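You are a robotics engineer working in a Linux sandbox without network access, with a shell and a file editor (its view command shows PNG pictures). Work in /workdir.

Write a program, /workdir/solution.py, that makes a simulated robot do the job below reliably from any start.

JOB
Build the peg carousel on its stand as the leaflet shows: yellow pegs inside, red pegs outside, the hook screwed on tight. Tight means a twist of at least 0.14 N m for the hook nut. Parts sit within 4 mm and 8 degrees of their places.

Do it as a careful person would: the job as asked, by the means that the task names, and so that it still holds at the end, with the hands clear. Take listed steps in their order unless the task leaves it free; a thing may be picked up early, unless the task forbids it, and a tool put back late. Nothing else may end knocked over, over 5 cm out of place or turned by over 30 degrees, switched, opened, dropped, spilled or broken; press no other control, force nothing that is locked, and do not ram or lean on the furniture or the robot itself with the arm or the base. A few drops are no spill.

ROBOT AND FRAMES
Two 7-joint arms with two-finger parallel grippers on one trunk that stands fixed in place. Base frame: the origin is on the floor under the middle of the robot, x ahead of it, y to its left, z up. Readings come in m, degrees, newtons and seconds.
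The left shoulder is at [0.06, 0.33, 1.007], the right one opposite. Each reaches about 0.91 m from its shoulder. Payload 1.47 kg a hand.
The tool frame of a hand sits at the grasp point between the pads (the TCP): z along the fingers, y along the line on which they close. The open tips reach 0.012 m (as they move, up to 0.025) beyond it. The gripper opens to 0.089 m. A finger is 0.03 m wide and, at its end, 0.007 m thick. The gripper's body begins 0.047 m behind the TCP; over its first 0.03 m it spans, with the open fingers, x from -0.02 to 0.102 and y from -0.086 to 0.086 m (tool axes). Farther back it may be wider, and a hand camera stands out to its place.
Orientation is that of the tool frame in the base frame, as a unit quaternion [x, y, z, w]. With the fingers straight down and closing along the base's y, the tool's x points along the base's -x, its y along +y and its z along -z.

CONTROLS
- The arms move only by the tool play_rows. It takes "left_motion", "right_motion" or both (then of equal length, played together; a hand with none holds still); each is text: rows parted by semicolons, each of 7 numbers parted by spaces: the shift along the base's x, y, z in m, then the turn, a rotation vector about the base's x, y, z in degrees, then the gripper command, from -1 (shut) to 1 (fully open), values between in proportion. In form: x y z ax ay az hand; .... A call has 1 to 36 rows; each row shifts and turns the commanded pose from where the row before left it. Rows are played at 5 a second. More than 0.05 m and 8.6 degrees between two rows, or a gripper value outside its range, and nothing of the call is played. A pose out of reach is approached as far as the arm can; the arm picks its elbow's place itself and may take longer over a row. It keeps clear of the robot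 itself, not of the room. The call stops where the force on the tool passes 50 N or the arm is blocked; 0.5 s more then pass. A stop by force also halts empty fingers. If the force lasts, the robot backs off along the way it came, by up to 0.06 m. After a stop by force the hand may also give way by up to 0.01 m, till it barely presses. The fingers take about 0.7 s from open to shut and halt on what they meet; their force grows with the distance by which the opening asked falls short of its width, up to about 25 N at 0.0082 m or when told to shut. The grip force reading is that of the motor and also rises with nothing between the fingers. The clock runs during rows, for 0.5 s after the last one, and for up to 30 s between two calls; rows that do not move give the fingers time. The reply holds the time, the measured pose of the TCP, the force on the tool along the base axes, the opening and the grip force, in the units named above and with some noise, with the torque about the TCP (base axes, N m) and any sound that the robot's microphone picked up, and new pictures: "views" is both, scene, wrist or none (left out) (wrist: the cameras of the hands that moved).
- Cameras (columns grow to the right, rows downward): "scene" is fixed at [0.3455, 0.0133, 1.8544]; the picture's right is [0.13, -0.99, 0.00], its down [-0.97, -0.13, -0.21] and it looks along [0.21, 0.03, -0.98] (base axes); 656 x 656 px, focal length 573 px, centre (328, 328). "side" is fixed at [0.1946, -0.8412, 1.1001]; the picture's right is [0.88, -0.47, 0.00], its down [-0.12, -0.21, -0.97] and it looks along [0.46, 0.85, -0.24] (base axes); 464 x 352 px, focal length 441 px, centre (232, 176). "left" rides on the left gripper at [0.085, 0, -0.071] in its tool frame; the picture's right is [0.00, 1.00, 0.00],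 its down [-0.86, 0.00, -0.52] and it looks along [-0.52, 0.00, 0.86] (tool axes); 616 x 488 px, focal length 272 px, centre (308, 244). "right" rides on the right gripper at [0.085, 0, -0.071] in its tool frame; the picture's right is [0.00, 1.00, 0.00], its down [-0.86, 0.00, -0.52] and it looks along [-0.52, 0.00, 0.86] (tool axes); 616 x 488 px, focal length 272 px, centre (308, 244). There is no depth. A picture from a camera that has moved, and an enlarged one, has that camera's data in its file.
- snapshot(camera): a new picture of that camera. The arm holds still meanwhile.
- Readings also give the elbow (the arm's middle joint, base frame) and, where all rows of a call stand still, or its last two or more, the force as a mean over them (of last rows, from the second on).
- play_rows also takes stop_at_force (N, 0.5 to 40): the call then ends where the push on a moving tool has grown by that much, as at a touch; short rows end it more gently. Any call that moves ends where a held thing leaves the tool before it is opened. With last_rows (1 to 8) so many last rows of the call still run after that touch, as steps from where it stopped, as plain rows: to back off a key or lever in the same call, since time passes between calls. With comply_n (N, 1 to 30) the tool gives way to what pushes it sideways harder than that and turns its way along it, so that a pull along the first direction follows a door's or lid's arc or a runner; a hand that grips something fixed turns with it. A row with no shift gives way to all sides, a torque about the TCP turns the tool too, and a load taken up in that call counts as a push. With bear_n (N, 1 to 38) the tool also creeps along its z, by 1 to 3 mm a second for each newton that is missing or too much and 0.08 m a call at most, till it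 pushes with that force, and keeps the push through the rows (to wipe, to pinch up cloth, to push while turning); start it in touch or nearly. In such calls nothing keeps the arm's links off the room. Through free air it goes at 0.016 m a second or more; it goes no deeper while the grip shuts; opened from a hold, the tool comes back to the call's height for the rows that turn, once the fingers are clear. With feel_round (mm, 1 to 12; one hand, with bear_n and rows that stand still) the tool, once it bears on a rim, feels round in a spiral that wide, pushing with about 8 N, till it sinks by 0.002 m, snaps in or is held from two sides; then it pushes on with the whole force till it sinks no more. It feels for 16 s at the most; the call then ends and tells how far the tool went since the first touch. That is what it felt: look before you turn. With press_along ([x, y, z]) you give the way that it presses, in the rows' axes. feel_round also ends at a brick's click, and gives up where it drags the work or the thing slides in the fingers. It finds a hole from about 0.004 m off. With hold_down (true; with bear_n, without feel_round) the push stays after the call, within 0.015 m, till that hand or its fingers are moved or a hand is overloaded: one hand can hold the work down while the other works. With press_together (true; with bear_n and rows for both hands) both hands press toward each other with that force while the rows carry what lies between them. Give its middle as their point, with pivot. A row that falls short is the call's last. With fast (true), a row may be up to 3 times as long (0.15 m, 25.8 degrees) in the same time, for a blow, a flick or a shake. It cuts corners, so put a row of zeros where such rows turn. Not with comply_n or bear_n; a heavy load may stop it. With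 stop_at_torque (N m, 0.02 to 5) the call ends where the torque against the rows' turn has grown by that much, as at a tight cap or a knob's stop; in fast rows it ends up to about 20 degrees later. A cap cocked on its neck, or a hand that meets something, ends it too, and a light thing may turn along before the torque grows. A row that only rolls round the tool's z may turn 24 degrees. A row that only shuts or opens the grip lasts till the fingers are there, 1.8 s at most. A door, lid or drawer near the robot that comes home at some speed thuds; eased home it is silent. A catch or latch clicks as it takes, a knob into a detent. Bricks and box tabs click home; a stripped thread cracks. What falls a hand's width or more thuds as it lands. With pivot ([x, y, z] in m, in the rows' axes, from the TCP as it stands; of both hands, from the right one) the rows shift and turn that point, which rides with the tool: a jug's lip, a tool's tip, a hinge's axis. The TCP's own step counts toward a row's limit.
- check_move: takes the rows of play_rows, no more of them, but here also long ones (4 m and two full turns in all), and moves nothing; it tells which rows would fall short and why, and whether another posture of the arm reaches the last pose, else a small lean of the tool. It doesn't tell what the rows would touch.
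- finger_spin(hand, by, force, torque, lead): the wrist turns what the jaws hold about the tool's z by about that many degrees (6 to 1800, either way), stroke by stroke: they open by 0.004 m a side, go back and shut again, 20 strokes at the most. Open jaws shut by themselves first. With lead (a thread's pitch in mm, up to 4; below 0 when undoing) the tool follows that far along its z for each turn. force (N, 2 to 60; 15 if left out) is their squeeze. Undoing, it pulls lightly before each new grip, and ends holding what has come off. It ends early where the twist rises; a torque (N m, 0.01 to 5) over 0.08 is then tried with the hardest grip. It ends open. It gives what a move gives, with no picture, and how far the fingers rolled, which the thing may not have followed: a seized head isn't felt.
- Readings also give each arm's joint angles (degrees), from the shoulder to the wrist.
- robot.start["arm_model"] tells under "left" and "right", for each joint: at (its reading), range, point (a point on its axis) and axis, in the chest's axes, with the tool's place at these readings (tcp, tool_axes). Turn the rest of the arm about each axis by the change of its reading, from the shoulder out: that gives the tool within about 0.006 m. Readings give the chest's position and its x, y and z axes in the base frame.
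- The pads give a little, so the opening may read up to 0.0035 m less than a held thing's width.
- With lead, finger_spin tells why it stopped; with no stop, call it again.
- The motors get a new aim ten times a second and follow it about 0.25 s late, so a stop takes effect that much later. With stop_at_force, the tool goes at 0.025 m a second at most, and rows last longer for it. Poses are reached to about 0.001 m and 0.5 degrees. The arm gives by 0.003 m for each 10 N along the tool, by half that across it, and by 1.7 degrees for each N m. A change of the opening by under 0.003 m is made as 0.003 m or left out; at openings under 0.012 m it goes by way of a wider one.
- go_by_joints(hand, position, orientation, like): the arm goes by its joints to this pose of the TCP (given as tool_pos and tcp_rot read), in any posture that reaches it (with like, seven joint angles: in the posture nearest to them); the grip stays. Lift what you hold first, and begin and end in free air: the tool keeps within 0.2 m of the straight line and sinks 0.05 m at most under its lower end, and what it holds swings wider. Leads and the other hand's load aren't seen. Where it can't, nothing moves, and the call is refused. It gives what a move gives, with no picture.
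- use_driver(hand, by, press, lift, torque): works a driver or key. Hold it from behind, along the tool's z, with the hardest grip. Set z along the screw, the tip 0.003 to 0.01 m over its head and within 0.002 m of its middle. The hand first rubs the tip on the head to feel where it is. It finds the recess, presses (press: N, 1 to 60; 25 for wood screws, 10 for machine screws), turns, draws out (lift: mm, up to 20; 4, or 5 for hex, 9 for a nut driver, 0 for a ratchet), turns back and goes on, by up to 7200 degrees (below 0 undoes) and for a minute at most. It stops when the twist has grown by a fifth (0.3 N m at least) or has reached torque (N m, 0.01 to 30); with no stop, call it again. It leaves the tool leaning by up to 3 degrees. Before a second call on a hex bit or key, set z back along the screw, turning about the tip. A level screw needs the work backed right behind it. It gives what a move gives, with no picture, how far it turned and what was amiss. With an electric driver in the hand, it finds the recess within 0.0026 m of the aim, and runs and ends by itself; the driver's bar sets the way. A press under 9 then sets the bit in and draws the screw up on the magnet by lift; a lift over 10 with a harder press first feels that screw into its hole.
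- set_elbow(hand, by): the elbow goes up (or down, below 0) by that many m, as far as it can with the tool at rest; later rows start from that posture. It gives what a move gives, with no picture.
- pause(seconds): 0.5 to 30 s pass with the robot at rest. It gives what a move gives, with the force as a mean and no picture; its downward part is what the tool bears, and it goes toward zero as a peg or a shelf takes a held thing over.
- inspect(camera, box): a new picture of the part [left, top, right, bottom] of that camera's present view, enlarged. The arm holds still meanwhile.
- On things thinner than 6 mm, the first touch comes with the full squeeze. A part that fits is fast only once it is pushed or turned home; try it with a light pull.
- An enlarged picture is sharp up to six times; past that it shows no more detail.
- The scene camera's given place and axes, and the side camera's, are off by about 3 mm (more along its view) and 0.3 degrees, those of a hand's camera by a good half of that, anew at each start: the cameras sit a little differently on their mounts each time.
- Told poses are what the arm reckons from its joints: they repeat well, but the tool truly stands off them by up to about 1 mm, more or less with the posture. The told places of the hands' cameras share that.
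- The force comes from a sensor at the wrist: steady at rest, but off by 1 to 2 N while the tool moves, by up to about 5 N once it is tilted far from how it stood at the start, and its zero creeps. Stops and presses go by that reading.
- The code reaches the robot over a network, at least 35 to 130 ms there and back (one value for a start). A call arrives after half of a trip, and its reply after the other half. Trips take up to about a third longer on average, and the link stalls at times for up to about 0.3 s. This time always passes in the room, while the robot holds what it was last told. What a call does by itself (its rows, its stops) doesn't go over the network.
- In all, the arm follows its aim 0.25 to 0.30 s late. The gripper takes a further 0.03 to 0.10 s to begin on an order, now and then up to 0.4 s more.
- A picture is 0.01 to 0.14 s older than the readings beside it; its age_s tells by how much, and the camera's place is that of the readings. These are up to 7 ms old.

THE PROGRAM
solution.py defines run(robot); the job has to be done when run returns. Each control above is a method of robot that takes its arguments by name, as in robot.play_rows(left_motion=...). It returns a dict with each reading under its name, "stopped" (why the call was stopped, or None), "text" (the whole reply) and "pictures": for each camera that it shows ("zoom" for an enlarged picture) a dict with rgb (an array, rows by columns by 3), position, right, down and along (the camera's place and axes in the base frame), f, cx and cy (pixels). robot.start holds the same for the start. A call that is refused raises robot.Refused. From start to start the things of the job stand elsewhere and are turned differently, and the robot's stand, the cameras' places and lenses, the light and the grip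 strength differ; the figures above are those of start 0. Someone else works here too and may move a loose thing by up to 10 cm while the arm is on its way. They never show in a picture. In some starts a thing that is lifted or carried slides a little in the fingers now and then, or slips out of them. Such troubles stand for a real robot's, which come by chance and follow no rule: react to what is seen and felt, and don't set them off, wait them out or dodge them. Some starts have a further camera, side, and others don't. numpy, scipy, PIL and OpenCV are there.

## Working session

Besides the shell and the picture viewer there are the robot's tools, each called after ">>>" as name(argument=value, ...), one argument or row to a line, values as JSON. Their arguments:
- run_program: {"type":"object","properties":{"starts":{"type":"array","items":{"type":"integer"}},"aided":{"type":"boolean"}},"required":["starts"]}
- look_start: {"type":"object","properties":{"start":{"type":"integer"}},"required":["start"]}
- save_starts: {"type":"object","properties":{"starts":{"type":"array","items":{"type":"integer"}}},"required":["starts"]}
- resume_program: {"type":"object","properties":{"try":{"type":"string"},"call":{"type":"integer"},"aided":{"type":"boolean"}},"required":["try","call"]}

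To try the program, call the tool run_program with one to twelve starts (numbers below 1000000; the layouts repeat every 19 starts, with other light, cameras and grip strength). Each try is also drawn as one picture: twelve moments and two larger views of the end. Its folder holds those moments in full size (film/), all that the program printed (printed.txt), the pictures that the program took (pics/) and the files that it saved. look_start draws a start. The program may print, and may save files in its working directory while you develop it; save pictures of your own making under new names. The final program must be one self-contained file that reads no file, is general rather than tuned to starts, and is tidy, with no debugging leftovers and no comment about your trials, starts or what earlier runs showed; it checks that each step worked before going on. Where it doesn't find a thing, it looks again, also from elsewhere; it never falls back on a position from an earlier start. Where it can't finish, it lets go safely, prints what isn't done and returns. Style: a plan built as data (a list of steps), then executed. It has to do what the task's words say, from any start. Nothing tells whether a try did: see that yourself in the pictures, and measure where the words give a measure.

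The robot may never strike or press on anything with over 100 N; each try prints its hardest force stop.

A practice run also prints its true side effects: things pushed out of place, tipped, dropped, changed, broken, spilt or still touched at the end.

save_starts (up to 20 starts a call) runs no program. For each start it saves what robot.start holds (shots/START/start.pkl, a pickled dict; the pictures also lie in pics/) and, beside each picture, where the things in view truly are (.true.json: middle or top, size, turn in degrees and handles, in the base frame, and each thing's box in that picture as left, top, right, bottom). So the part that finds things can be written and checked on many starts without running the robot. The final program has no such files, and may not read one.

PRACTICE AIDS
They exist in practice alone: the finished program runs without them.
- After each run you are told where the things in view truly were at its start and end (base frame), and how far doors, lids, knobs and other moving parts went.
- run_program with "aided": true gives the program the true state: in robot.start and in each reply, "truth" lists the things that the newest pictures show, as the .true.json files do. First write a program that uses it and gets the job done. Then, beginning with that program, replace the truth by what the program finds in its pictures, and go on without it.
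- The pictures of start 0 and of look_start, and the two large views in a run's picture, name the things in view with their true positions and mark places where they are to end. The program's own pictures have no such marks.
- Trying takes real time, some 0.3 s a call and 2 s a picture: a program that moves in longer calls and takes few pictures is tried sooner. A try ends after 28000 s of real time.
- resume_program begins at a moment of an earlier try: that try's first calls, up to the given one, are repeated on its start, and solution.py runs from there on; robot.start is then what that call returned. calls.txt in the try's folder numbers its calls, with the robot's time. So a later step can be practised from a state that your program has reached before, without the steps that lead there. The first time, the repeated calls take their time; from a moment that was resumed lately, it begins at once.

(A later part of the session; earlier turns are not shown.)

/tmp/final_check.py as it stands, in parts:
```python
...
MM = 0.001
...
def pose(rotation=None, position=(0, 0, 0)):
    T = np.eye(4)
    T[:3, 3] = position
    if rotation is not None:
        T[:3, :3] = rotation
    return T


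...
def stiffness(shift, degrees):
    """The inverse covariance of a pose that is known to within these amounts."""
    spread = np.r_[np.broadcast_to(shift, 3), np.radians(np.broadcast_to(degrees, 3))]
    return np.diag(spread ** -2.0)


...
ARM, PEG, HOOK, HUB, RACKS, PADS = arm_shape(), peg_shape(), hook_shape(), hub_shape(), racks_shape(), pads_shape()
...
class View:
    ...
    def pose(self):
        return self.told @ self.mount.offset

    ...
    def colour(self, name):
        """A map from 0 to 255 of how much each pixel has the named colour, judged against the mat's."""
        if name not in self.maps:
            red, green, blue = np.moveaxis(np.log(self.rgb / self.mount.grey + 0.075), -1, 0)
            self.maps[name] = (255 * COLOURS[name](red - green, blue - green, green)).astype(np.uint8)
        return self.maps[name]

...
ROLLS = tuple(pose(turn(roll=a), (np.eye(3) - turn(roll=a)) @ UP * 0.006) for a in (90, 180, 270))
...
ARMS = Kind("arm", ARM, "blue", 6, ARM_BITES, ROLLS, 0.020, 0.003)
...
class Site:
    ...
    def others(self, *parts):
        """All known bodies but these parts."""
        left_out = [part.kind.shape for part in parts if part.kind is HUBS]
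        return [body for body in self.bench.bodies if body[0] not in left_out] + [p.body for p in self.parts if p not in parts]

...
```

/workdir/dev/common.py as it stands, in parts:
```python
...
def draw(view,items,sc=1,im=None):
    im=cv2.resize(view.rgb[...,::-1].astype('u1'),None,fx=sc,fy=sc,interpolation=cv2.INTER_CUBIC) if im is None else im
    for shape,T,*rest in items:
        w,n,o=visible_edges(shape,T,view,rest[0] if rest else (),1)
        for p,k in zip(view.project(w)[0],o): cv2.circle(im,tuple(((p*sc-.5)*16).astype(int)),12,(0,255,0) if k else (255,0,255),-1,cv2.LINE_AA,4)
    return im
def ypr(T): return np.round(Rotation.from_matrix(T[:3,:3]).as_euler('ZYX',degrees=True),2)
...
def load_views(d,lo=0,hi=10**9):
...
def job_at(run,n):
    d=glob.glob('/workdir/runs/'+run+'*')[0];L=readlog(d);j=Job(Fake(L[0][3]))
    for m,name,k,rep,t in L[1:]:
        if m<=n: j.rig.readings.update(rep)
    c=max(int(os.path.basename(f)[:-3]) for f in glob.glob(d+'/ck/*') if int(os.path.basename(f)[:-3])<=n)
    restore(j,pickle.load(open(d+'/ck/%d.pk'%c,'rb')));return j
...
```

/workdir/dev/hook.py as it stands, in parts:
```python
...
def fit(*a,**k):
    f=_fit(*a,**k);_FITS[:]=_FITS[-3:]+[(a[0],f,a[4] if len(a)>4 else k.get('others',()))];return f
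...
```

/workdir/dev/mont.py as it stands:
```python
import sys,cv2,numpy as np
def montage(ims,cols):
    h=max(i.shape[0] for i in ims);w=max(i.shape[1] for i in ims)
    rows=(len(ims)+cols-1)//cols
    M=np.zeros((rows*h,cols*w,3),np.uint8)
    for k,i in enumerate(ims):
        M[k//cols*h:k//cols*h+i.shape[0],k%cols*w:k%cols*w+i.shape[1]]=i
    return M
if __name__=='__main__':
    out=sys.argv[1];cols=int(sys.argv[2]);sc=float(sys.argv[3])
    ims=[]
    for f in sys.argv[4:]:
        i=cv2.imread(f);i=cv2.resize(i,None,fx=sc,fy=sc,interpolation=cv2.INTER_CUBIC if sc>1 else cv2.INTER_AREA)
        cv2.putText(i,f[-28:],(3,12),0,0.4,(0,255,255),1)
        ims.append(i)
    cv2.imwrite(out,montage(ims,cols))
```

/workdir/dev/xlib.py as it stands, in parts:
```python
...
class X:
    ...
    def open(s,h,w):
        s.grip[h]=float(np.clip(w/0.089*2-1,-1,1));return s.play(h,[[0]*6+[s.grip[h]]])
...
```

```bash
cd /workdir && sed -n 44,100p runs/045_start133/diag.txt | cut -c1-200; cat dev/pk.py; cat src/62_kinds.py | sed -n 1,129p; grep -n "merit\|def sure\|def score" -A3 src/20_vision.py | head -50
```

```text
[137 258]    check arm [0.92, 0.59, 0.36, 0.31] 228 beside 0.4 proud 0.7 askew 1.8
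[137 258] CK 136 set in
[137 258] plan ('arm', array([0.661, 0.305, 0.774]), array([ 6.,  0., -0.]), 'l [12, 0, 6] ax1 f1 p0 op10 lean0 c1.9', '->', 149, 'l [12, 0, 6] ax1 f1 p0 op12 lean0 c0.7', []) 1.3s
[139 268]    refit arm 0.77 276 [ 0.9 -0.4 -0.6 -0.1 -0.3 -0.1]
[139 268] SETBACK in recognise : the arm has another side up than it seemed
[141 276] level
[141 276] CK 140 level
[141 276] bench [ 0.6798 -0.0099  0.8181] [30.2  0.   0. ] [-0.0201  0.0004 -0.069 ]
[141 276] CK 140 bench
[148 276]    look around [0.714 0.31  0.749]
[163 290] survey arm[82, 87, 91, 91] yellow peg[86, 89, 89, 90, 90, 94] red peg[87, 90, 91, 93, 97, 97] hook[90]
[163 290] CK 162 survey
[163 290] plan ('arm', array([0.661, 0.305, 0.774]), array([ 6.,  0., -0.]), 'l [12, 0, 6] ax1 f1 p0 op10 lean0 c1.9', '->', 149, 'l [12, 0, 6] ax1 f1 p0 op12 lean0 c0.9', []) 1.3s
[165 304]    refit arm 0.78 279 [ 1.3 -0.4 -0.7 -0.1 -0.3 -0. ]
[165 304] SETBACK in recognise : the arm has another side up than it seemed
[167 314] level
[167 314] CK 166 level
[167 314] bench [ 0.6798 -0.0099  0.8181] [30.2  0.   0. ] [-0.0201  0.0004 -0.069 ]
[167 314] CK 166 bench
[174 314]    look around [0.714 0.31  0.749]
[189 330] survey arm[76, 82, 91, 91] yellow peg[86, 89, 89, 90, 90, 94] red peg[87, 90, 91, 93, 97, 97] hook[90]
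[189 330] CK 188 survey
[189 330] plan ('arm', array([0.661, 0.305, 0.775]), array([ 6.,  0., -1.]), 'l [12, 0, 6] ax1 f1 p0 op10 lean1 c2.2', '->', 149, 'l [12, 0, 6] ax1 f1 p0 op12 lean0 c1.2', []) 1.2s
[191 340]    refit arm 0.78 277 [ 0.9 -0.2 -0.7  0.  -0.2  0. ]
[191 340] SETBACK in recognise : the arm has another side up than it seemed
[193 347] level
[193 347] CK 192 level
[193 347] bench [ 0.6798 -0.0099  0.8181] [30.2  0.   0. ] [-0.0201  0.0004 -0.069 ]
[193 347] CK 192 bench
[200 347]    look around [0.714 0.31  0.749]
[215 363] survey arm[82, 87, 91, 91] yellow peg[86, 89, 89, 90, 90, 94] red peg[87, 90, 91, 93, 97, 97] hook[90]
[215 363] CK 214 survey
[215 363] plan ('arm', array([0.661, 0.305, 0.774]), array([ 6.,  0., -0.]), 'l [12, 0, 6] ax1 f1 p0 op10 lean0 c2.7', '->', 149, 'l [12, 0, 6] ax1 f1 p0 op12 lean0 c1.4', []) 1.3s
[217 373]    refit arm 0.79 275 [ 1.2 -0.5 -0.6  0.1 -0.2 -0. ]
[217 373] SETBACK in recognise : the arm has another side up than it seemed
[219 380] level
[219 380] CK 218 level
[219 380] bench [ 0.6798 -0.0099  0.8181] [30.2  0.   0. ] [-0.0201  0.0004 -0.069 ]
[219 380] CK 218 bench
[226 380]    look around [0.714 0.31  0.749]
[241 394] survey arm[82, 87, 91, 91] yellow peg[86, 89, 89, 90, 90, 94] red peg[87, 90, 91, 93, 97, 97] hook[90]
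[241 394] CK 240 survey
[241 394] plan ('arm', array([0.66 , 0.305, 0.774]), array([ 6.,  0., -0.]), 'l [12, 0, 6] ax1 f1 p0 op9 lean0 c3.6', '->', 149, 'l [12, 0, 6] ax1 f1 p0 op12 lean0 c1.9', []) 1.8s
[243 409]    refit arm 0.79 273 [ 1.3 -0.5 -0.6 -0.  -0.3 -0.1]
[246 414]    seized 12.0 [ 0.2 -0.1  0.4] 28.0
[249 422]    far 108 52
[249 422]    in hand 0.91 [ 1.7 -0.2 -0.7 -0.2 -0.2 -0.2]
[249 422]    host [0.87] 130 [ 1.1 -1.2 -0.   0.   0.   0.1]
[250 423]    lined up 0.87 [-1.6 -0.3 -0.  -0.  -0.   0.1] left [ 0.1 -0.3 27.1 -0.  -0.2  0.2]
[252 427]    lowered, left 0.3 [0.  0.3 2.1] [0.02 0.04 0.01]
[253 427]    far 107 30
[253 427]    in hand 0.86 [ 0.3 -0.1 -0.2 -0.1 -0.   0. ]
[253 427]    inserted: beside 0.3 proud 0.6
[256 431]    host [0.9] 132 [ 1.3 -0.9 -0.4 -0.  -0.  -0.4]
[256 431]    check arm [0.96, 0.96, 0.53, 0.4] 262 beside 0.5 proud 0.5 askew 1.8
[256 431] CK 255 set in
[265 437] survey arm[82, 91, 91] yellow peg[86, 89, 89, 90, 90, 94] red peg[87, 90, 91, 93, 97, 97] hook[90]
import sys,glob,cv2,numpy as np
# pk.py run:call ...  -> dev/m1.png of the fit shots at these call numbers
ims=[]
for a in sys.argv[1:]:
    r,n=a.split(':') if ':' in a else (r,a)
    fs=sorted(glob.glob('/workdir/runs/%s/fits/%04d_*'%(r,int(n)-1)))
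    if fs: ims.append(cv2.resize(cv2.imread(fs[0]),(440,350),interpolation=cv2.INTER_AREA))
    else: print('none',a)
while len(ims)%3: ims.append(ims[0]*0)
cv2.imwrite('/workdir/dev/m1.png',np.vstack([np.hstack(ims[k:k+3]) for k in range(0,len(ims),3)]))


# ---------------------------------------------------------------- the parts and how to grip them

@dataclass(eq=False)
class Grip:
    """A part's pose in the tool frame and, in that frame, the middle of the pads' touch.

    Grips of one family differ only in the pads' offset from the bite.
    """
    pose: np.ndarray
    width: int
    touch: np.ndarray = (0, 0, 0.018)
    cost: float = 0.0
    family: tuple = ()
    offset: tuple = ()


@lru_cache(None)
def grips_on(shape, bites):
    """All grips on bites given as (centre, closing axis, width, cost), with the cost of a small contact added."""
    pad = box(np.arange(-14.25, 15, 1.5), [0], np.arange(-0.75, -38, -1.5)) * MM
    grips = []
    for (centre, axis, width, cost), flip, pitch in itertools.product(bites, (1, -1), range(0, 360, 15)):
        y = flip * np.array(axis, float)
        z = spin(y * np.radians(pitch)) @ (-UP if abs(y[2]) < 0.5 else np.array([1.0, 0, 0]))
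        R, tip = np.column_stack([np.cross(y, z), y, z]), finger_tip(width)
        for side, reach in itertools.product((0, -7, 7, -12, 12), (1.5, 4.5, 9, 18)):
            tool = pose(R, (centre - R @ (side, 0, tip - reach)) * MM)
            faces = [carry(tool, pad + np.array([0, sign * (width / 2 - 0.7), tip]) * MM) for sign in (1, -1)]
            patch = pad[np.maximum(*map(shape.distance, faces)) < 0][:, ::2] / MM
            if len(patch) > 9 and gripper_shape(width + 2).distance(within(tool, shape.cloud)).min() > 0.3 * MM:
                narrow, long = np.sqrt(np.linalg.eigvalsh(np.cov(patch.T)).clip(0))
                poor = 2 * ramp(narrow, 3, 1) + 1.5 * ramp(long, 5, 2) + ramp(len(patch), 70, 12) + abs(side) / 60
                touch = np.array([patch[:, 0].mean(), 0, patch[:, 1].mean() + tip]) * MM
                grips.append(Grip(inverse(tool), width, touch, cost + poor, (centre, axis, flip, pitch), (side, reach)))
    return grips


@dataclass(eq=False)
class Kind:
    """A sort of part. Lookalikes are turns that change its looks little, twins those that suit its seat as well.

    Entry is how far it goes into its seat, slack how far above that the fingers may let go, crown where to press.
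    """
    name: str
    shape: Shape
    colour: str
    count: int = 1
    bites: tuple = ()
    lookalikes: tuple = ()
    entry: float = 0.0
    slack: float = 0.0
    twins: tuple = (np.eye(4),)
    crown: tuple = (-0.002, 0, 0.012)

    @property
    def grips(self):
        return grips_on(self.shape, self.bites)


@dataclass(eq=False)
class Part:
    kind: Kind
    pose: np.ndarray
    score: float = 1.0

    @property
    def body(self):
        return self.kind.shape, self.pose

    @property
    def middle(self):
        return carry(self.pose, self.kind.shape.middle)

    @property
    def corners(self):
        return carry(self.pose, self.kind.shape.corners)

    @property
    def outline(self):
        return carry(self.pose, self.kind.shape.edges[0])


@dataclass(eq=False)
class Seat:
    """The place of a part on its host, which is the seat of another part."""
    kind: Kind
    host: object
    offset: np.ndarray
    part: Part = None
    home: bool = False

    @property
    def pose(self):
        return (self.host.part.pose if self.host.part else self.host.pose) @ self.offset

    def misfit(self, T, place=None):
        """How far a part at pose T is beside this seat's axis, how high above the seat, and by how many degrees askew."""
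        place = self.pose if place is None else place
        x, y, z = within(place, T[:3, 3])
        askew = lean(T[:3, 2]) if self.kind is HOOKS else min(degrees_between(place @ twin, T) for twin in self.kind.twins)
        return np.hypot(x, y), z, askew

    def holds(self, T):
        """Whether a part at pose T is in this seat, if not yet home."""
        beside, proud, askew = self.misfit(T)
        return beside < 5 * MM and -5 * MM < proud < 25 * MM and askew < 12


X, Y, Z = (1, 0, 0), (0, 1, 0), (0, 0, 1)
ARM_BITES = (((12, 0, 6), Y, 12, 0.0), ((25, 0, 6), Y, 12, 0.1), ((54, 0, 6), Y, 19, 0.4), ((100, 0, 6), Y, 19, 0.8),
             ((25, 0, 6), Z, 12, 0.3), ((54, 0, 6), Z, 12, 0.3), ((77, 0, 6), Z, 12, 0.3), ((100, 0, 6), Z, 12, 0.6),
             ((0, 0, -9), X, 12, 1.0), ((0, 2, -12), X, 12, 1.0), ((0, -2, -12), X, 12, 1.0))
PEG_BITES = (((0, 0, 5.5), Y, 16, 0.0), ((0, 0, 5.5), X, 20, 0.2), ((0, 0, -20), Y, 9, 0.3), ((0, 0, -36), Y, 9, 0.3),
             ((0, 0, -42), X, 10, 0.3), ((0, 0, -19.5), Z, 61, 0.5))
HOOK_BITES = (((0, 0, 57), Y, 8, 0.0),
              *(((0, 0, 6), tuple(turn(a)[:, 0]), 54, 0.6) for a in range(0, 180, 30)),
              *((tuple(turn(a) @ (21, 0, 6)), Z, 12, 0.0) for a in range(0, 360, 45)))
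HALF_TURNS = (np.eye(4), pose(turn(180)))
EIGHTHS = tuple(pose(turn(a)) for a in range(0, 360, 45))
ROLLS = tuple(pose(turn(roll=a), (np.eye(3) - turn(roll=a)) @ UP * 0.006) for a in (90, 180, 270))
PEG_TURNS = (*EIGHTHS[1:4], *(pose(turn(a, 0, 180), UP * -0.039) for a in (0, 90)))
HUBS = Kind("hub", HUB, "light")
ARMS = Kind("arm", ARM, "blue", 6, ARM_BITES, ROLLS, 0.020, 0.003)
HOOKS = Kind("hook", HOOK, "white", 1, HOOK_BITES, EIGHTHS[1:], 0.011, 0.003, EIGHTHS)
YELLOW_PEGS = Kind("yellow peg", PEG, "yellow", 6, PEG_BITES, PEG_TURNS, 0.050, 0.018, HALF_TURNS, (0, 0, 0.011))
RED_PEGS = Kind("red peg", PEG, "red", 6, PEG_BITES, PEG_TURNS, 0.050, 0.018, HALF_TURNS, (0, 0, 0.011))
KINDS = (ARMS, YELLOW_PEGS, RED_PEGS, HOOKS)
223:    def score(self):
224-        """The share of the outline in sight that the pictures bear out."""
225-        return sum(s.matched for s in self.sightings) / (self.expected + 5)
226-
--
228:    def sure(self):
229-        return self.score > 0.5 and self.expected >= 35
230-
231-    @property
232:    def merit(self):
233-        """For choosing among fits on the same views: matched outline less a share of the unmatched, and less that off the colour."""
234-        return (self.score - 0.35) * self.expected - sum(s.stray for s in self.sightings)
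235-
```

```bash
cd /workdir && cat src/20_vision.py src/64_survey.py; grep -l "another side up" runs/0[34]*/printed.txt runs/0[34]*/diag.txt 2>/dev/null
```

```text
# ---------------------------------------------------------------- pictures

def ramp(value, low, high):
    return np.clip((value - low) / (high - low), 0, 1)


COLOURS = {
    "blue": lambda warm, cool, level: ramp(cool - warm, 0.2, 0.38),
    "red": lambda warm, cool, level: ramp(warm + 0.8 * cool, 0.18, 0.42),
    "yellow": lambda warm, cool, level: ramp(-cool - 1.3 * abs(warm), 0.12, 0.34) * ramp(level, -1.3, -0.9),
    "mat": lambda warm, cool, level: ramp(np.hypot(warm, cool), 0.17, 0.1),
    "white": lambda warm, cool, level: (ramp(warm + cool + 0.1 * np.maximum(level, 0), 0.04, 0.1) * ramp(level, -0.9, -0.6)
                                        * ramp(abs(warm - cool), 0.31, 0.21) * ramp(warm + cool, 0.3, 0.22)),
    "bench": lambda warm, cool, level: np.maximum(ramp(np.hypot(warm, cool) + np.maximum(warm + cool, 0), 0.14, 0.1),
                                                  ramp(warm - cool, 0.33, 0.39) * ramp(abs(warm + 0.8 * cool), 0.25, 0.15)),
    "glare": lambda warm, cool, level: ramp(level, 0.3, 0.5) * ramp(warm - cool, 0.3, 0.2),
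    "light": lambda warm, cool, level: ramp(level + cool - np.percentile(level + cool, 97), -1.0, 0.0),
    "black": lambda warm, cool, level: ramp(level, -0.3, -0.65),
}
TELLING = {"white": 0.8}  # the share of an outline that can show: shaded white takes on the mat's colour


def sample(image, pixels):
    """The image's values at pixel places given as a grid (..., ..., 2)."""
    places = (pixels - 0.5).astype(np.float32)
    return cv2.remap(image, places, None, cv2.INTER_LINEAR, borderMode=cv2.BORDER_REPLICATE).astype(np.float32)


@dataclass(eq=False)
class Mount:
    """How a camera truly sits relative to its told pose, how far a view may still be off, and the offset's prior."""
    offset: np.ndarray
    doubt: float
    prior: np.ndarray = None
    grey: np.ndarray = field(default_factory=lambda: np.float32([100, 96, 77]))


class View:
    """One picture with its camera; blockers are the robot's own bodies as (shape, pose)."""

    def __init__(self, picture, mount, blockers=()):
        self.mount, self.blockers = mount, blockers
        axes = np.column_stack([picture["right"], picture["down"], picture["along"]])
        self.told = pose(Rotation.from_matrix(axes).as_matrix(), picture["position"])
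        self.f, self.centre = picture["f"], np.array([picture["cx"], picture["cy"]])
        self.rgb = cv2.GaussianBlur(picture["rgb"].astype(np.uint8), (0, 0), 0.7)
        self.size = np.array(self.rgb.shape[1::-1])
        self.maps = {}

    @property
    def pose(self):
        return self.told @ self.mount.offset

    @property
    def eye(self):
        return self.pose[:3, 3]

    def project(self, points):
        local = within(self.pose, points)
        depth = np.maximum(local[..., 2], 1e-3)
        return self.centre + self.f * local[..., :2] / depth[..., None], depth

    def rays(self, pixels):
        flat = (pixels - self.centre) / self.f
        return np.concatenate([flat, np.ones_like(flat[..., :1])], -1) @ self.pose[:3, :3].T

    def at_height(self, pixels, z):
        rays = self.rays(pixels)
        return self.eye + rays * (z - self.eye[2]) / np.minimum(rays[..., 2:], -1e-6)

    def covers(self, middle, radius):
        """Whether a ball may reach into the picture."""
        pixel, depth = self.project(middle)
        return depth > 0.03 and (abs(pixel - self.size / 2) < self.size / 2 + radius * self.f / depth).all()

    def shows(self, points, others=(), border=3):
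        """Which points lie in the picture, hidden neither by the robot nor by the other bodies."""
        pixels, depth = self.project(points)
        seen = (depth > 0.03) & (pixels > border).all(1) & (pixels < self.size - border).all(1)
        if seen.any():
            eye, sights = self.eye, points[seen] - self.eye
            ray = sights.mean(0)
            spread = np.sqrt(dot(sights - ray, sights - ray).max())
            for shape, T in (*self.blockers, *others):
                middle = T[:3, :3] @ shape.middle + T[:3, 3] - eye
                aside = middle - ray * min(max(middle @ ray / (ray @ ray), 0), 1)
                if aside @ aside < (shape.radius + spread) ** 2:
                    seen[seen] = shape.first_hit(within(T, eye), within(T, points[seen])) > 0.997
        return seen

    def paint(self, mask, body, value, margin):
        """Fills the body's outline, widened by a margin in metres, into a mask."""
        shape, T = body
        for points in [shape.cloud] if shape is LEAFLET else [hull.points for hull in shape.hulls]:
            pixels, depth = self.project(carry(T, points))
            if depth.max() > 0.03:
                outline = cv2.convexHull(pixels[depth > 0.03].astype(np.int32))
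                cv2.fillConvexPoly(mask, outline, value)
                cv2.polylines(mask, [outline], True, value, 1 + int(2 * margin * self.f / max(depth.min(), 0.1)))

    def colour(self, name):
        """A map from 0 to 255 of how much each pixel has the named colour, judged against the mat's."""
        if name not in self.maps:
            red, green, blue = np.moveaxis(np.log(self.rgb / self.mount.grey + 0.075), -1, 0)
            self.maps[name] = (255 * COLOURS[name](red - green, blue - green, green)).astype(np.uint8)
        return self.maps[name]

    def balance(self, points):
        """Takes the mat's colour, as this view has it at these points, for the camera's grey."""
        seen = self.shows(points)
        if seen.sum() > 20:
            self.mount.grey, self.maps = np.median(sample(self.rgb, self.project(points[seen])[0][None])[0], axis=0), {}


# ---------------------------------------------------------------- fitting a shape to pictures

@dataclass
class Sighting:
    """A thing's pose as one view has it: information matrix, and how much of its outline matches or lies off its colour."""
    view: View
    pose: np.ndarray
    information: np.ndarray = field(default_factory=lambda: np.zeros((6, 6)))
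    matched: int = 0
    stray: int = 0
    expected: int = 0


def visible_edges(shape, T, view, others, stride):
    """The edge samples in sight: their points, outward picture normals and which are on the outline."""
    point, along, one, two = (a[::stride] for a in shape.edges)
    eye = within(T, view.eye)
    sight = eye - point
    sight /= np.linalg.norm(sight, axis=1, keepdims=True)
    facing = np.array([(one * sight).sum(1), (two * sight).sum(1)])
    rim = facing.prod(0) < 0
    keep = (rim | (facing.min(0) > 0.2) & ((one * two).sum(1) < 0.5)) & (abs((along * sight).sum(1)) < 0.97)
    point, along, one, two, sight, rim = (a[keep] for a in (point, along, one, two, sight, rim))
    out = np.cross(along, sight)
    out *= np.sign((out * (two + one * rim[:, None])).sum(1, keepdims=True) + 1e-9)
    out /= np.linalg.norm(out, axis=1, keepdims=True)
    beside = shape.first_hit(eye, point + 0.1 * MM * (one + two))
    outline = np.isinf(shape.first_hit(eye, point + 1.0 * MM * out)) & np.isinf(beside) & rim
    world = carry(T, point)
    keep = beside > 0.999
    keep[keep] = view.shows(world[keep], others)
    pixels = view.project(world[keep])[0]
    tangent = view.project(carry(T, point + MM * along)[keep])[0] - pixels
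    normal = tangent[:, ::-1] * (1, -1) / np.linalg.norm(tangent, axis=1, keepdims=True)
    normal *= np.sign(((view.project(carry(T, point + MM * out)[keep])[0] - pixels) * normal).sum(1, keepdims=True))
    return world[keep], normal, outline[keep]


def nearest_peak(strength, offsets, width, least):
    """Per row, the offset of the peak that is strongest once weighted toward zero; NaN for none."""
    middle = strength[:, 1:-1]
    peaks = (middle >= strength[:, :-2]) & (middle > strength[:, 2:]) & (middle > least)
    worth = np.where(peaks, middle * np.exp(-0.5 * (offsets[1:-1] / width) ** 2), -1)
    rows, best = np.arange(len(strength)), worth.argmax(1) + 1
    before, top, after = (strength[rows, best + k] for k in (-1, 0, 1))
    between = 0.5 * (before - after) / np.minimum(before - 2 * top + after, -1e-9)
    return np.where(peaks.any(1), offsets[best] + between * (offsets[1] - offsets[0]), np.nan)


def edge_offsets(view, colour, pixels, normal, reach):
    """Pixels from each sample to the picture's edge: where a colour ends or, with no colour, any edge."""
    offsets = np.linspace(-reach, reach, 2 * int(np.clip(1.5 * reach, 6, 24)) + 1)
    gap = max(1.0, offsets[1] - offsets[0]) * (1.2 if colour else 0.7)
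    places = pixels[:, None] + offsets[:, None] * normal[:, None]
    image = view.colour(colour) if colour else view.rgb
    step = sample(image, places - gap * normal[:, None]) - sample(image, places + gap * normal[:, None])
    if colour:
        return nearest_peak(step, offsets, 0.7 * reach, 64)
    return nearest_peak(np.linalg.norm(step, axis=2), offsets, 0.6 * reach, 7.0)


def measure(shape, colour, sighting, others, reach, stride=1):
    """Updates a sighting's information from the edges within reach (m); returns the pull on its pose.

    With no reach the final, fine search is made, which takes the creases too.
    """
    view, T = sighting.view, sighting.pose
    world, normal, outline = visible_edges(shape, T, view, others, stride)
    sighting.information, sighting.matched, sighting.stray, sighting.expected = np.zeros((6, 6)), 0, 0, 0
    if len(world) < 8:
        return np.zeros(6)
    pixels, depth = view.project(world)
    scale = view.f / np.median(depth)
    if colour == "light":
        outline[:] = True
    span = max(3.0, (reach or 0.6 * MM) * scale)
    offset = edge_offsets(view, colour if reach else None, pixels, normal, span)
    if reach:
        offset[~outline] = np.nan
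    close = abs(offset) < max(1.2, 0.35 * MM * scale)
    if not reach and colour != "light":
        close &= sample(view.colour(colour), (pixels - 0.7 * span * normal)[None])[0] > 100
        sighting.stray = int((sample(view.colour(colour), (pixels - max(2, 2 * MM * scale) * normal)[None])[0] < 100)[outline].sum())
    sighting.matched, sighting.expected = int((close & outline).sum()), int(outline.sum() * TELLING.get(colour, 1))
    found = np.isfinite(offset)
    if found.sum() < 8:
        return np.zeros(6)
    offset, world, normal, pixels, depth = (a[found] for a in (offset, world, normal, pixels, depth))
    pull = np.c_[normal * view.f, -((pixels - view.centre) * normal).sum(1)] / depth[:, None] @ view.pose[:3, :3].T
    slope = np.c_[pull, np.cross(world - T[:3, 3], pull)]
    noise = np.hypot(1.5, 0.3 * MM * scale)
    weight = stride / noise ** 2 / (1 + (offset / (0.3 * span)) ** 2) ** 2
    sighting.information = slope.T @ (slope * weight[:, None])
    return slope.T @ (weight * offset)


@dataclass(eq=False)
class Fit:
    pose: np.ndarray
    sightings: list

    @property
    def expected(self):
        return sum(s.expected for s in self.sightings)

    @property
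    def score(self):
        """The share of the outline in sight that the pictures bear out."""
        return sum(s.matched for s in self.sightings) / (self.expected + 5)

    @property
    def sure(self):
        return self.score > 0.5 and self.expected >= 35

    @property
    def merit(self):
        """For choosing among fits on the same views: matched outline less a share of the unmatched, and less that off the colour."""
        return (self.score - 0.35) * self.expected - sum(s.stray for s in self.sightings)


WIDE = 10, 8, 6, 5, 4, 3, 2, 1, 0, 0, 0


def fit(shape, colour, T, views, others=(), reaches=(4, 3, 2, 1, 0, 0, 0), prior=None, stride=1, doubt=None, guess=None):
    """Refines pose T on the views; each may be off by its mount's doubt and begin at its own guess. Reaches are in mm."""
    first, prior = T, stiffness(0.02, 30) if prior is None else prior
    middle = carry(T, shape.middle)
    sightings = [Sighting(view, guess(view) if guess else T) for view in views if view.covers(middle, shape.radius)]
    others = [(other, at) for other, at in others
              if np.linalg.norm(carry(at, other.middle) - middle) < other.radius + shape.radius + 0.1]
    for reach in reaches:
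        damping = stiffness(0.01, 12)
        total, pull, ties = prior + damping, prior @ twist_between(T, first), []
        for s in sightings:
            own = measure(shape, colour, s, others, reach * MM, stride) + s.information @ twist_between(T, s.pose)
            slack = doubt or s.view.mount.doubt
            tie = stiffness(slack, 200 * slack)
            give = np.linalg.inv(s.information + tie)
            total = total + tie - tie @ give @ tie
            pull = pull + tie @ give @ own
            ties.append((give @ own, give @ tie))
        step = np.linalg.solve(total, pull)
        for s, (own, follow) in zip(sightings, ties):
            s.pose = nudged(T, own + follow @ step)
        T = nudged(T, step)
    return Fit(T, sightings)


def calibrate(fits, marks):
    """Finds the cameras' mounts, and with them the things' poses, that make all the sightings agree best.

    Marks are points whose place is known, as (view, place, place where the view has it).
    """
    mounts = list(dict.fromkeys(s.view.mount for f in fits for s in f.sightings))
    size = 6 * (len(mounts) + len(fits))
    cell = {item: slice(6 * k, 6 * k + 6) for k, item in enumerate(mounts + fits)}
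    total, pull = np.eye(size), np.zeros(size)
    for mount in mounts:
        total[cell[mount], cell[mount]] += mount.prior
        pull[cell[mount]] -= mount.prior @ twist_between(np.eye(4), mount.offset)
    for view, place, seen in marks:
        slope = -twist_map(view.pose, place)[:3] / (0.3 * MM)
        total[cell[view.mount], cell[view.mount]] += slope.T @ slope
        pull[cell[view.mount]] += slope.T @ (seen - place) / (0.3 * MM)
    for f in fits:
        for s in f.sightings:
            slope = np.zeros((6, size))
            slope[:, cell[f]], slope[:, cell[s.view.mount]] = np.eye(6), -twist_map(s.view.pose, f.pose[:3, 3])
            tie = stiffness(0.5 * MM, 0.2)
            weight = tie - tie @ np.linalg.solve(s.information + tie, tie)
            total += slope.T @ weight @ slope
            pull += slope.T @ weight @ twist_between(f.pose, s.pose)
    step = np.linalg.solve(total, pull)
    for mount in mounts:
        mount.offset = mount.offset @ nudged(np.eye(4), step[cell[mount]])
    for f in fits:
        f.pose = nudged(f.pose, step[cell[f]])


def from_above(view, colour, middle, half, cell):
    """The colour map as seen from straight above, on the level of the middle, and the place of each cell."""
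    xs, ys = (np.arange(-h, h, cell) + m for h, m in zip(half, middle))
    places = np.stack(np.broadcast_arrays(xs[:, None], ys, middle[2]), -1)
    return sample(view.colour(colour), view.project(places)[0]), places


def spot(covers, colour, view, middle, half, yaws, cell=2 * MM):
    """Searches the level of the middle for a flat pattern, given as a test of points; returns pose and likeness."""
    covers, extent = covers
    chart, places = from_above(view, colour, middle, np.add(half, extent), cell)
    chart += 50 * (np.indices(chart.shape).sum(0) % 2)  # a fine chequer keeps blank stretches from matching
    steps = [np.arange(-round(e / cell), round(e / cell) + 1) * cell for e in extent]
    grid = np.stack(np.broadcast_arrays(steps[0][:, None], steps[1], 0), -1)
    best = (-1, None)
    for yaw in yaws:
        pattern = covers(grid.reshape(-1, 3) @ turn(yaw)).reshape(grid.shape[:2]).astype(np.float32)
        likeness = cv2.matchTemplate(chart, cv2.GaussianBlur(pattern, (0, 0), 0.7), cv2.TM_CCOEFF_NORMED)
        at = np.unravel_index(likeness.argmax(), likeness.shape)
        if likeness[at] > best[0]:
            best = likeness[at], pose(turn(yaw), places[at] - grid[0, 0])
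    return best[1], best[0]


# ---------------------------------------------------------------- finding the loose parts

CELL = 2 * MM
SPACE = np.array([(-0.225, -0.525, -0.008), (0.33, 0.525, 0.125)])
TRIAL_TURNS = np.array([turn(yaw) @ R for yaw in (0, 30, 60) for R in Rotation.create_group("O").as_matrix()])


class Chart:
    """One view's masks for one kind: pixels of its colour, those not yet explained, and those that are background."""

    def __init__(self, view, kind, bench):
        def mask(*names):
            return cv2.dilate(np.any([view.colour(name) > 127 for name in names], axis=0).astype(np.uint8), disc)

        size = 2 * int(1.0 * MM * view.f / (view.eye[2] - bench.mat[2, 3])) + 1
        disc = cv2.getStructuringElement(cv2.MORPH_ELLIPSE, (size, size))
        self.view, self.coloured = view, mask(kind.colour)
        self.fresh = self.coloured.copy()
        if kind.colour == "white":
            pixels = np.indices(view.size[::-1] // 4)[::-1].transpose(1, 2, 0) * 4 + 2.0
            table = bench.over_table(view.at_height(pixels, bench.mat[2, 3] - MAT_THICK)).astype(np.uint8)
            self.coloured = cv2.morphologyEx(self.coloured, cv2.MORPH_OPEN, np.ones((size + 2, size + 2)))
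            self.fresh = self.coloured & cv2.resize(table, self.coloured.shape[::-1], interpolation=cv2.INTER_NEAREST)
            self.background = cv2.erode((view.colour("bench") > 127).astype(np.uint8), disc) & ~mask("white")
        else:
            self.background = 1 - mask("blue", "yellow", "red", "glare")

    def tells(self, mask, points, known):
        """Which points this view shows, sharply enough, on the pixels of the mask."""
        pixels, depth = self.view.project(points)
        column, row = np.clip(pixels, 0, self.view.size - 1).astype(int).T
        hit = (mask[row, column] > 0) & (depth < 2 * MM * self.view.f)
        hit[hit] = self.view.shows(points[hit], known)
        return hit


def carve(charts, bench, known):
    """The points over the table that two views have in the colour and none shows as background."""
    origin = bench.mat @ pose(None, SPACE[0])
    nx, ny, nz = ((SPACE[1] - SPACE[0]) / CELL).astype(int)
    votes = np.zeros((nz, nx, ny), np.uint8)
    for chart in charts:
        view = chart.view
        lens = np.array([[view.f, 0, view.centre[0] - 0.5], [0, view.f, view.centre[1] - 0.5], [0, 0, 1]])
        x, y, z, at = (lens @ (inverse(view.pose) @ origin)[:3]).T
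        for level in range(nz if chart.fresh.any() else 0):
            warp = np.column_stack([y * CELL, x * CELL, at + z * CELL * level])
            votes[level] += cv2.warpPerspective(chart.coloured, warp, (ny, nx), flags=cv2.INTER_NEAREST | cv2.WARP_INVERSE_MAP)
    cells, solid = np.flatnonzero(votes >= 2).astype(np.int32), []
    for batch in np.array_split(cells, 1 + len(cells) // 100000):
        points = carry(origin, np.column_stack(np.unravel_index(batch, votes.shape))[:, [1, 2, 0]] * CELL)
        points = points[(points[:, 2] > bench.ground(points)) & ~bench.by_leaflet(points)]
        for chart in charts:
            points = points[~chart.tells(chart.background, points, known)]
        solid.append(outside(points, known, 0))
    return np.vstack(solid)


def unexplained(points, charts, known):
    """The points that two views show on coloured pixels which no known thing accounts for."""
    return points[sum(chart.tells(chart.fresh, points, known).astype(int) for chart in charts) >= 2]


def outside(points, bodies, by):
    """The points that are farther than this from all the bodies."""
    for shape, T in bodies:
        local = within(T, points)
        near = np.linalg.norm(local - shape.middle, axis=1) < shape.radius + by
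        near[near] = shape.distance(local[near]) < by
        points = points[~near]
    return points


def lumps(points, least):
    """The connected groups of at least so many points, the largest first."""
    if len(points) < least:
        return []
    cells = tuple(((points - points.min(0)) / (2 * CELL)).astype(int).T)
    filled = np.zeros(np.max(cells, axis=1) + 1, bool)
    filled[cells] = True
    labels = ndimage.label(filled, np.ones((3, 3, 3)))[0][cells]
    sizes = np.bincount(labels)
    return [points[labels == label] for label in np.argsort(-sizes) if sizes[label] >= least]


def distances(points, low, high):
    """How far each cell of a box is from the points."""
    empty = np.ones(((high - low) / CELL).astype(int) + 2, bool)
    empty[tuple(np.round((points[((points > low) & (points < high)).all(1)] - low) / CELL).astype(int).T)] = False
    return ndimage.distance_transform_edt(empty, CELL)


def guesses(kind, lump, solid, bench, count):
    """Distinct poses at which the kind's shape lies best within the carved solid, and near a lump of it."""
    shape = kind.shape
    low, high = lump.min(0) - shape.radius, lump.max(0) + shape.radius
    away = distances(solid, low, high) + 0.3 * np.minimum(distances(lump, low, high), 0.008) * (kind is HOOKS)
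    away = ndimage.gaussian_filter(away, 0.6)
    chart = np.stack([away, *np.gradient(away, CELL)], -1).astype(np.float32)
    model = thinned(shape.cloud, shape.radius / 7)
    centre = model.mean(0)
    seeds = [lump[np.linalg.norm(lump - lump.mean(0), axis=1).argmin()]]
    while len(seeds) < 12:
        distance = cKDTree(seeds).query(lump)[0]
        if distance.max() < 0.6 * shape.radius:
            break
        seeds.append(lump[distance.argmax()])
    R, at = np.tile(TRIAL_TURNS, (len(seeds), 1, 1)), np.repeat(seeds, len(TRIAL_TURNS), axis=0)
    damping = len(model) * 0.02 * np.diag([1, 1, 1] + [0.2 * shape.radius ** 2] * 3)
    for step in range(24):
        arms = (model - centre) @ R.transpose(0, 2, 1)
        index = ((arms + (at - low)[:, None]) / CELL + 0.5).astype(int).transpose(2, 0, 1)
        values = chart.reshape(-1, 4)[np.ravel_multi_index(index, away.shape, mode="clip")]
        cost = np.minimum(values[..., 0], 4 * MM).mean(1)
        slope = np.concatenate([values[..., 1:], np.cross(arms, values[..., 1:])], -1)
        weighted = (slope / np.hypot(1, values[..., :1] / (4 * MM))).transpose(0, 2, 1)
        move = -np.linalg.solve(weighted @ slope + damping, weighted @ values[..., :1])[..., 0]
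        R, at = Rotation.from_rotvec(move[:, 3:]).as_matrix() @ R, at + move[:, :3]
        if step in (7, 15, 23):
            best = np.argsort(cost)[:max(100, len(cost) // 2)]
            R, at, cost = R[best], at[best], cost[best]
    probes = shape.middle + np.diag(np.ptp(shape.corners, axis=0)) / 2
    cost[cKDTree(lump).query(at)[0] > 0.25 * shape.radius] = np.inf
    chosen, twins = [], HALF_TURNS[:1 + (shape is PEG)]
    for T in (pose(r, a - r @ centre) for r, a, c in zip(R, at, cost) if c < min(cost.min() + 0.8 * MM, 2.8 * MM)):
        corners = carry(T, shape.corners)
        alike = (abs(carry(T @ twin, probes) - carry(other, probes)).max() < 4 * MM for other in chosen for twin in twins)
        if len(chosen) < count and (corners[:, 2] > bench.ground(corners) - 6 * MM).all() and not any(alike):
            chosen.append(T)
    return chosen


def best_fit(kind, poses, views, known):
    """The best fit of the kind's shape from several first guesses, then from the best one's lookalikes and resting pose."""
    fine, merit = [], -np.inf
    for _ in range(5):
        rough = [fit(kind.shape, kind.colour, T, views, known, (4, 3, 2, 1, 0), stride=3) for T in poses]
        rough.sort(key=lambda f: -f.merit)
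        fresh = [fit(kind.shape, kind.colour, f.pose, views, known, (2, 1, 0, 0)) for f in rough[:2]]
        fine = sorted(fine + fresh, key=lambda f: -f.merit)
        if not fine or fine[0].merit < merit + 0.01 * fine[0].expected or not 0.25 < fine[0].score < (1 if kind is ARMS else 0.85):
            break
        merit = fine[0].merit
        best, resting = fine[0].pose, kind.shape.at_rest(fine[0].pose[:3, :3])
        poses = [best @ other for other in kind.lookalikes] + [pose(resting, carry(best, kind.shape.middle) - resting @ kind.shape.middle)]
    return fine[0] if fine else None


def overlap(part, bodies):
    """Whether a good share of the part would lie inside the bodies."""
    points = carry(part.pose, part.kind.shape.cloud)
    return len(outside(points, bodies, 0.5 * MM)) < 0.7 * len(points)


def find_parts(kind, views, bench, known):
    """The parts of a kind that the views show besides the known bodies, the surest first."""
    charts, known, found = [Chart(view, kind, bench) for view in views], list(known), []
    for chart, body in itertools.product(charts, known):
        if body[0] not in (RACKS, MAT):
            chart.view.paint(chart.fresh, body, 0, 2 * MM)
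    solid = carve(charts, bench, known)
    waiting = [solid]
    while waiting:
        lump, *others = lumps(unexplained(waiting.pop(), charts, known), 100) or [None]
        waiting += others[::-1]
        best = lump is not None and best_fit(kind, guesses(kind, lump, solid, bench, 8), views, known)
        part = best and Part(kind, best.pose, best.score)
        if part and part.score > 0.35 and not overlap(part, known):
            found.append(part)
            known.append(part.body)
            for chart in charts:
                chart.view.paint(chart.fresh, part.body, 0, 2 * MM)
            solid, rest = outside(solid, [part.body], 1 * MM), outside(lump, [part.body], 2 * MM)
            waiting += [rest] if len(rest) < len(lump) - 50 else []
    return sorted(found, key=lambda part: -part.score)
runs/042_start120/printed.txt
runs/045_start133/printed.txt
runs/045_start133/diag.txt
```

```bash
cd /workdir && cat runs/042_start120/printed.txt; cat > dev/t25.py <<'EOF'
exec(open('/workdir/dev/common.py').read())
run,n=sys.argv[1],int(sys.argv[2])
j=job_at(run,n-1)
d=glob.glob('/workdir/runs/'+run+'*')[0]
rig,V=load_views(d,n-1,n-1)
v=V[0]; v.mount=j.rig.hands[v.cam].camera.mount
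tool=j.rig.hands[v.cam].tool
part=min([p for p in j.loose if p.kind is ARMS],key=lambda p:cKDTree(p.outline).query(tool[:3,3])[0])
prior=stiffness((2 * MM, 2 * MM, 0.8 * MM), (1, 1, 3))
f=fit(ARM,'blue',part.pose,[v],j.others(part),prior=prior,doubt=.1*MM)
ims=[cv2.resize(v.rgb[...,::-1],None,fx=1,fy=1)]
print('own',f.score,f.expected,f.merit,f.sightings[0].stray,ypr(f.pose),f.pose[:3,3])
ims.append(draw(v,[(ARM,f.pose,j.others(part))]))
for r in ROLLS:
    g=fit(ARM,'blue',f.pose@r,[v],j.others(part),prior=prior,doubt=.1*MM)
    print('roll',g.score,g.expected,g.merit,g.sightings[0].stray,ypr(g.pose),g.pose[:3,3])
    ims.append(draw(v,[(ARM,g.pose,j.others(part))]))
ims.append(cv2.cvtColor(v.colour('blue'),cv2.COLOR_GRAY2BGR))
cv2.imwrite('/workdir/dev/m1.png',np.vstack([np.hstack(ims[:3]),np.hstack(ims[3:])]))
EOF
python dev/t25.py 045_start133 139
```

```text
Setback: the arm has another side up than it seemed.
Setback: the arm has another side up than it seemed.
Setback: the yellow peg measured 12 mm in the fingers instead of 10.
The carousel is built.
own 0.7722419928825622 276 99.53879003558718 17 [ 5.68 -0.19 -0.35] [0.662  0.3051 0.7737]
roll 0.6157635467980296 198 10.62118226600986 42 [ 5.82  1.03 89.41] [0.6613 0.311  0.7793]
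roll 0.8389513108614233 262 128.1052434456929 0 [  5.69  -0.38 179.39] [0.6622 0.3051 0.7851]
roll 0.625615763546798 198 12.571921182266017 42 [  5.71   1.01 -90.65] [0.6625 0.2991 0.7794]
```

View /workdir/dev/m1.png

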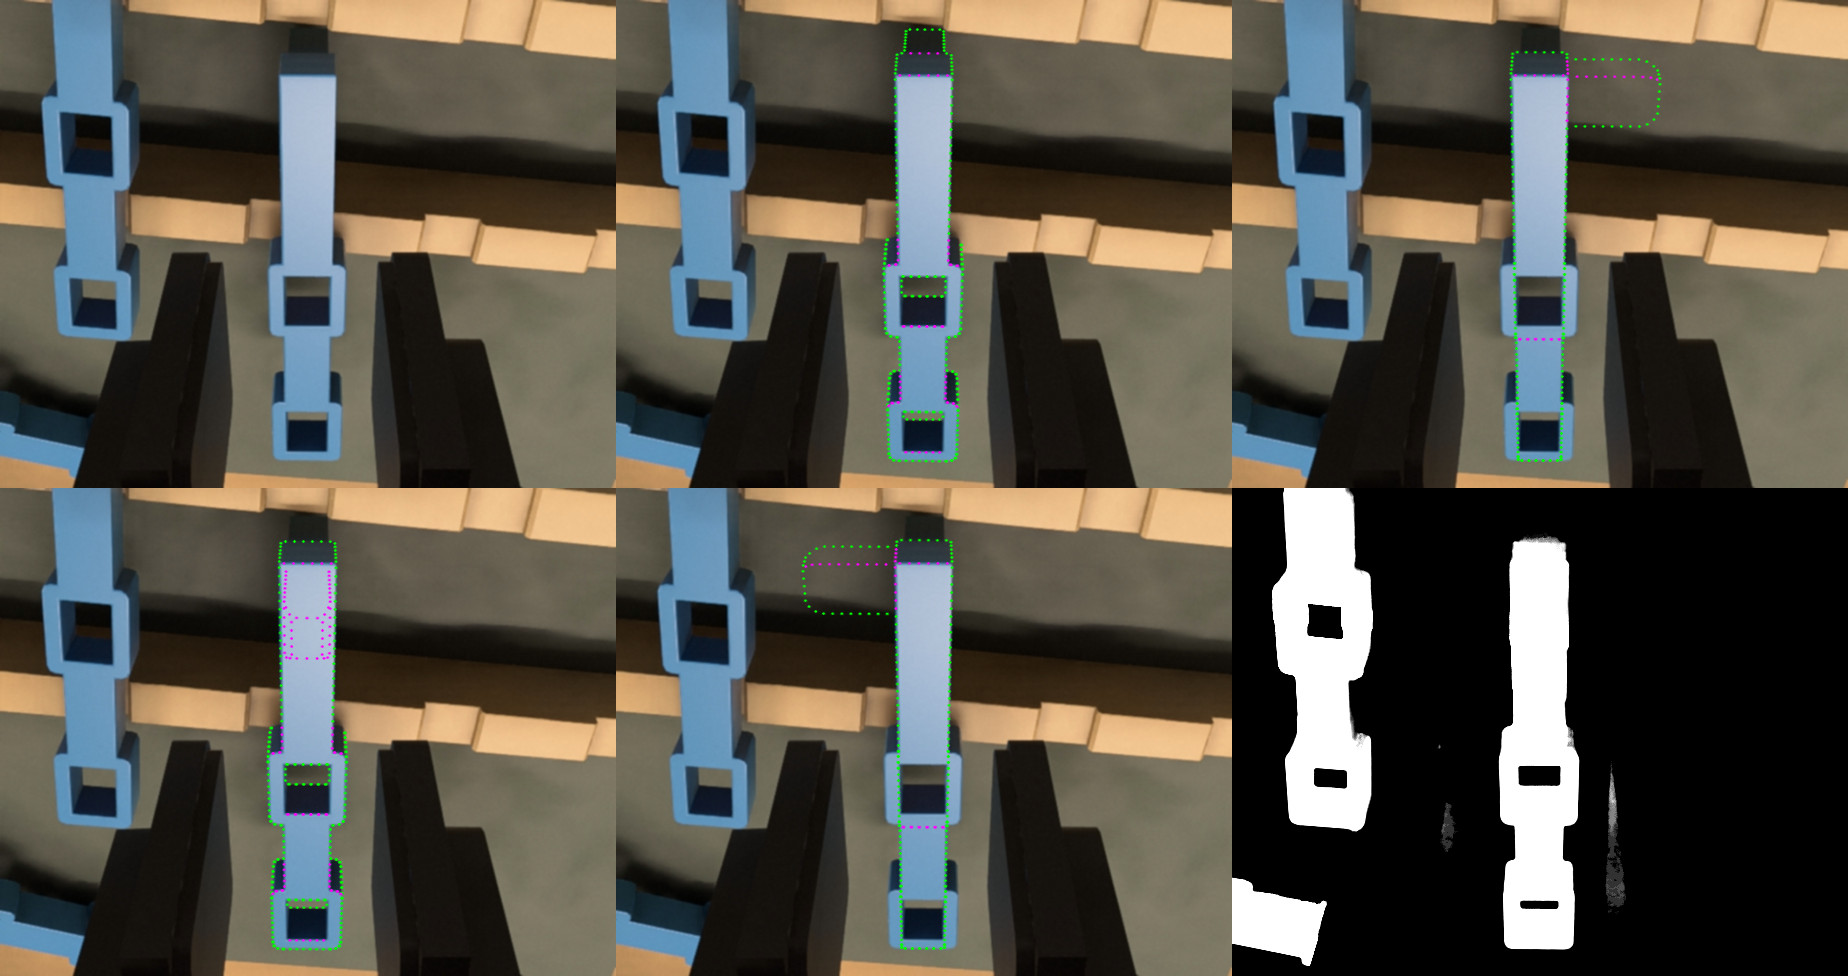

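```bash
cd /workdir && grep -l "another side up" dev/*.py bak/* -r | head; f=$(grep -l "another side up" dev/e*.py | head -1); ls -la $f; cat $f | head -60; ls -lat --time-style=full-iso runs | awk '{print $7,$9}' | cut -c1-40 | sed -n 1,70p | column -c 160; grep -n "SURE" src/*.py | head -3
```

```text
dev/e43.py
bak/final_042.py
bak/src_040/80_job.py
bak/src_042/80_job.py
-rw-r--r-- 1 agent agent 800 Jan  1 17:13 dev/e43.py
exec(open('dev/sub.py').read())
sub('80','''        part.pose, part.score = found.pose, found.score

    def close_in''','''        part.pose, part.score = found.pose, found.score
        for roll in ROLLS if part.kind is ARMS else ():
            rolled = fit(ARM, ARMS.colour, found.pose @ roll, views, self.others(part), prior=prior, doubt=0.1 * MM)
            if rolled.merit > found.merit + 0.08 * found.expected:
                part.pose = rolled.pose
                raise Setback("the arm has another side up than it seemed")

    def close_in''')
sub('80','''        self.recognise(taker, part, stiffness(1.2 * MM, 1))
''','''        try:
            self.recognise(taker, part, stiffness(1.2 * MM, 1))
        finally:
            giver.grip = inverse(giver.tool) @ part.pose
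''')
done()
src/60_bench.py:5:SURE = 0.6
src/60_bench.py:65:    hub_fit.sightings = [s for s in hub_fit.sightings if s.matched > SURE * s.expected]
src/60_bench.py:76:    if min(hub_fit.score, mat_fit.score) < SURE:bash: column: command not found
```

```bash
cd /workdir && ls -latd --time-style=long-iso runs/03[6-9]* runs/040* dev/e4[0-5].py dev/t2[01].py dev/t1[6-9].py | awk '{print $7,$8}' | paste - - - - ; for d in runs/039* runs/040*; do echo $d; sort $d/printed.txt | uniq -c | head -8; done
```

```text
21:19 dev/t21.py	18:42 dev/e45.py	18:40 dev/t20.py	18:38 dev/e44.py
18:32 dev/t19.py	18:28 runs/040_start100	18:24 runs/040_start102	18:21 runs/040_start109
18:18 runs/040_start101	18:18 runs/040_start107	18:16 runs/040_start105	18:16 runs/040_start106
18:15 runs/040_start110	18:15 runs/040_start108	18:15 runs/040_start103	18:14 runs/040_start104
17:29 runs/040_start22	17:13 dev/e43.py	16:41 dev/t18.py	16:40 dev/t17.py
16:32 dev/e42.py	16:29 dev/t16.py	16:19 dev/e41.py	16:15 dev/e40.py
16:12 runs/039_start22	16:09 runs/039_start21	16:09 runs/039_start33	16:09 runs/039_start25
16:08 runs/039_start23	16:07 runs/039_start19	16:06 runs/039_start37	16:04 runs/039_start24
14:47 runs/038_start29	14:46 runs/038_start34	14:45 runs/038_start31	14:45 runs/038_start30
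14:45 runs/038_start32	14:44 runs/038_start27	14:44 runs/038_start28	14:24 runs/038_start37
13:50 runs/037_start7	13:47 runs/037_start1	13:42 runs/037_start16	13:42 runs/037_start17
12:52 runs/036_start1	12:44 runs/036_start16	12:39 runs/036_start17	12:25 runs/036_start7
runs/039_start19
      2 Setback: the fingers have no room at the arm.
      1 The carousel is built.
      1 real 2430 s, cpu 166 s, calls 877
runs/039_start21
      1 Setback: the fingers were stopped short of the arm.
      1 The carousel is built.
      1 real 2569 s, cpu 177 s, calls 824
runs/039_start22
      1 Not done: screw the hook tight; see that the carousel sits level; press the yellow pegs into the inner holes; press the red pegs into the outer holes; see that the carousel still sits level; look the carousel over with the hands clear.
      1 Setback: the fingers have no room at the hook.
      4 Setback: the fingers were stopped short of the hook.
      1 Setback: the hook is not in its place.
      3 Setback: the hook is not where it was.
      1 real 2704 s, cpu 767 s, calls 992
runs/039_start23
      1 Setback: the arm is not in its place.
      1 The carousel is built.
      1 real 2503 s, cpu 163 s, calls 817
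runs/039_start24
      1 The carousel is built.
      1 real 2256 s, cpu 131 s, calls 757
runs/039_start25
      1 The carousel is built.
      1 real 2501 s, cpu 175 s, calls 790
runs/039_start33
      1 The carousel is built.
      1 real 2512 s, cpu 183 s, calls 859
runs/039_start37
      1 Setback: the arm slipped out of the fingers.
      1 The carousel is built.
      1 real 2367 s, cpu 187 s, calls 736
runs/040_start100
      1 Setback: the carousel does not sit level on its stand.
      1 Setback: the yellow peg cannot be looked at from aside.
      1 Setback: the yellow peg slipped out of the fingers.
      1 The carousel is built.
      1 real 3783 s, cpu 199 s, calls 898
runs/040_start101
      1 The carousel is built.
      1 real 3259 s, cpu 207 s, calls 810
runs/040_start102
      1 The carousel is built.
      1 real 3593 s, cpu 229 s, calls 870
runs/040_start103
      1 The carousel is built.
      1 real 3009 s, cpu 169 s, calls 709
runs/040_start104
      1 The carousel is built.
      1 real 3002 s, cpu 171 s, calls 696
runs/040_start105
      1 Setback: the fingers have no room at the arm.
      1 The carousel is built.
      1 real 3088 s, cpu 177 s, calls 743
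runs/040_start106
      1 Setback: the fingers have no room at the arm.
      1 The carousel is built.
      1 real 3056 s, cpu 197 s, calls 758
runs/040_start107
      1 Setback: the hook is not where it was.
      1 The carousel is built.
      1 real 3212 s, cpu 217 s, calls 761
runs/040_start108
      1 The carousel is built.
      1 real 3018 s, cpu 164 s, calls 684
runs/040_start109
      1 Setback: the arm slipped out of the fingers.
      1 Setback: the fingers have no room at the arm.
      1 The carousel is built.
      1 real 3375 s, cpu 200 s, calls 813
runs/040_start110
      1 The carousel is built.
      1 real 3098 s, cpu 177 s, calls 714
runs/040_start22
```

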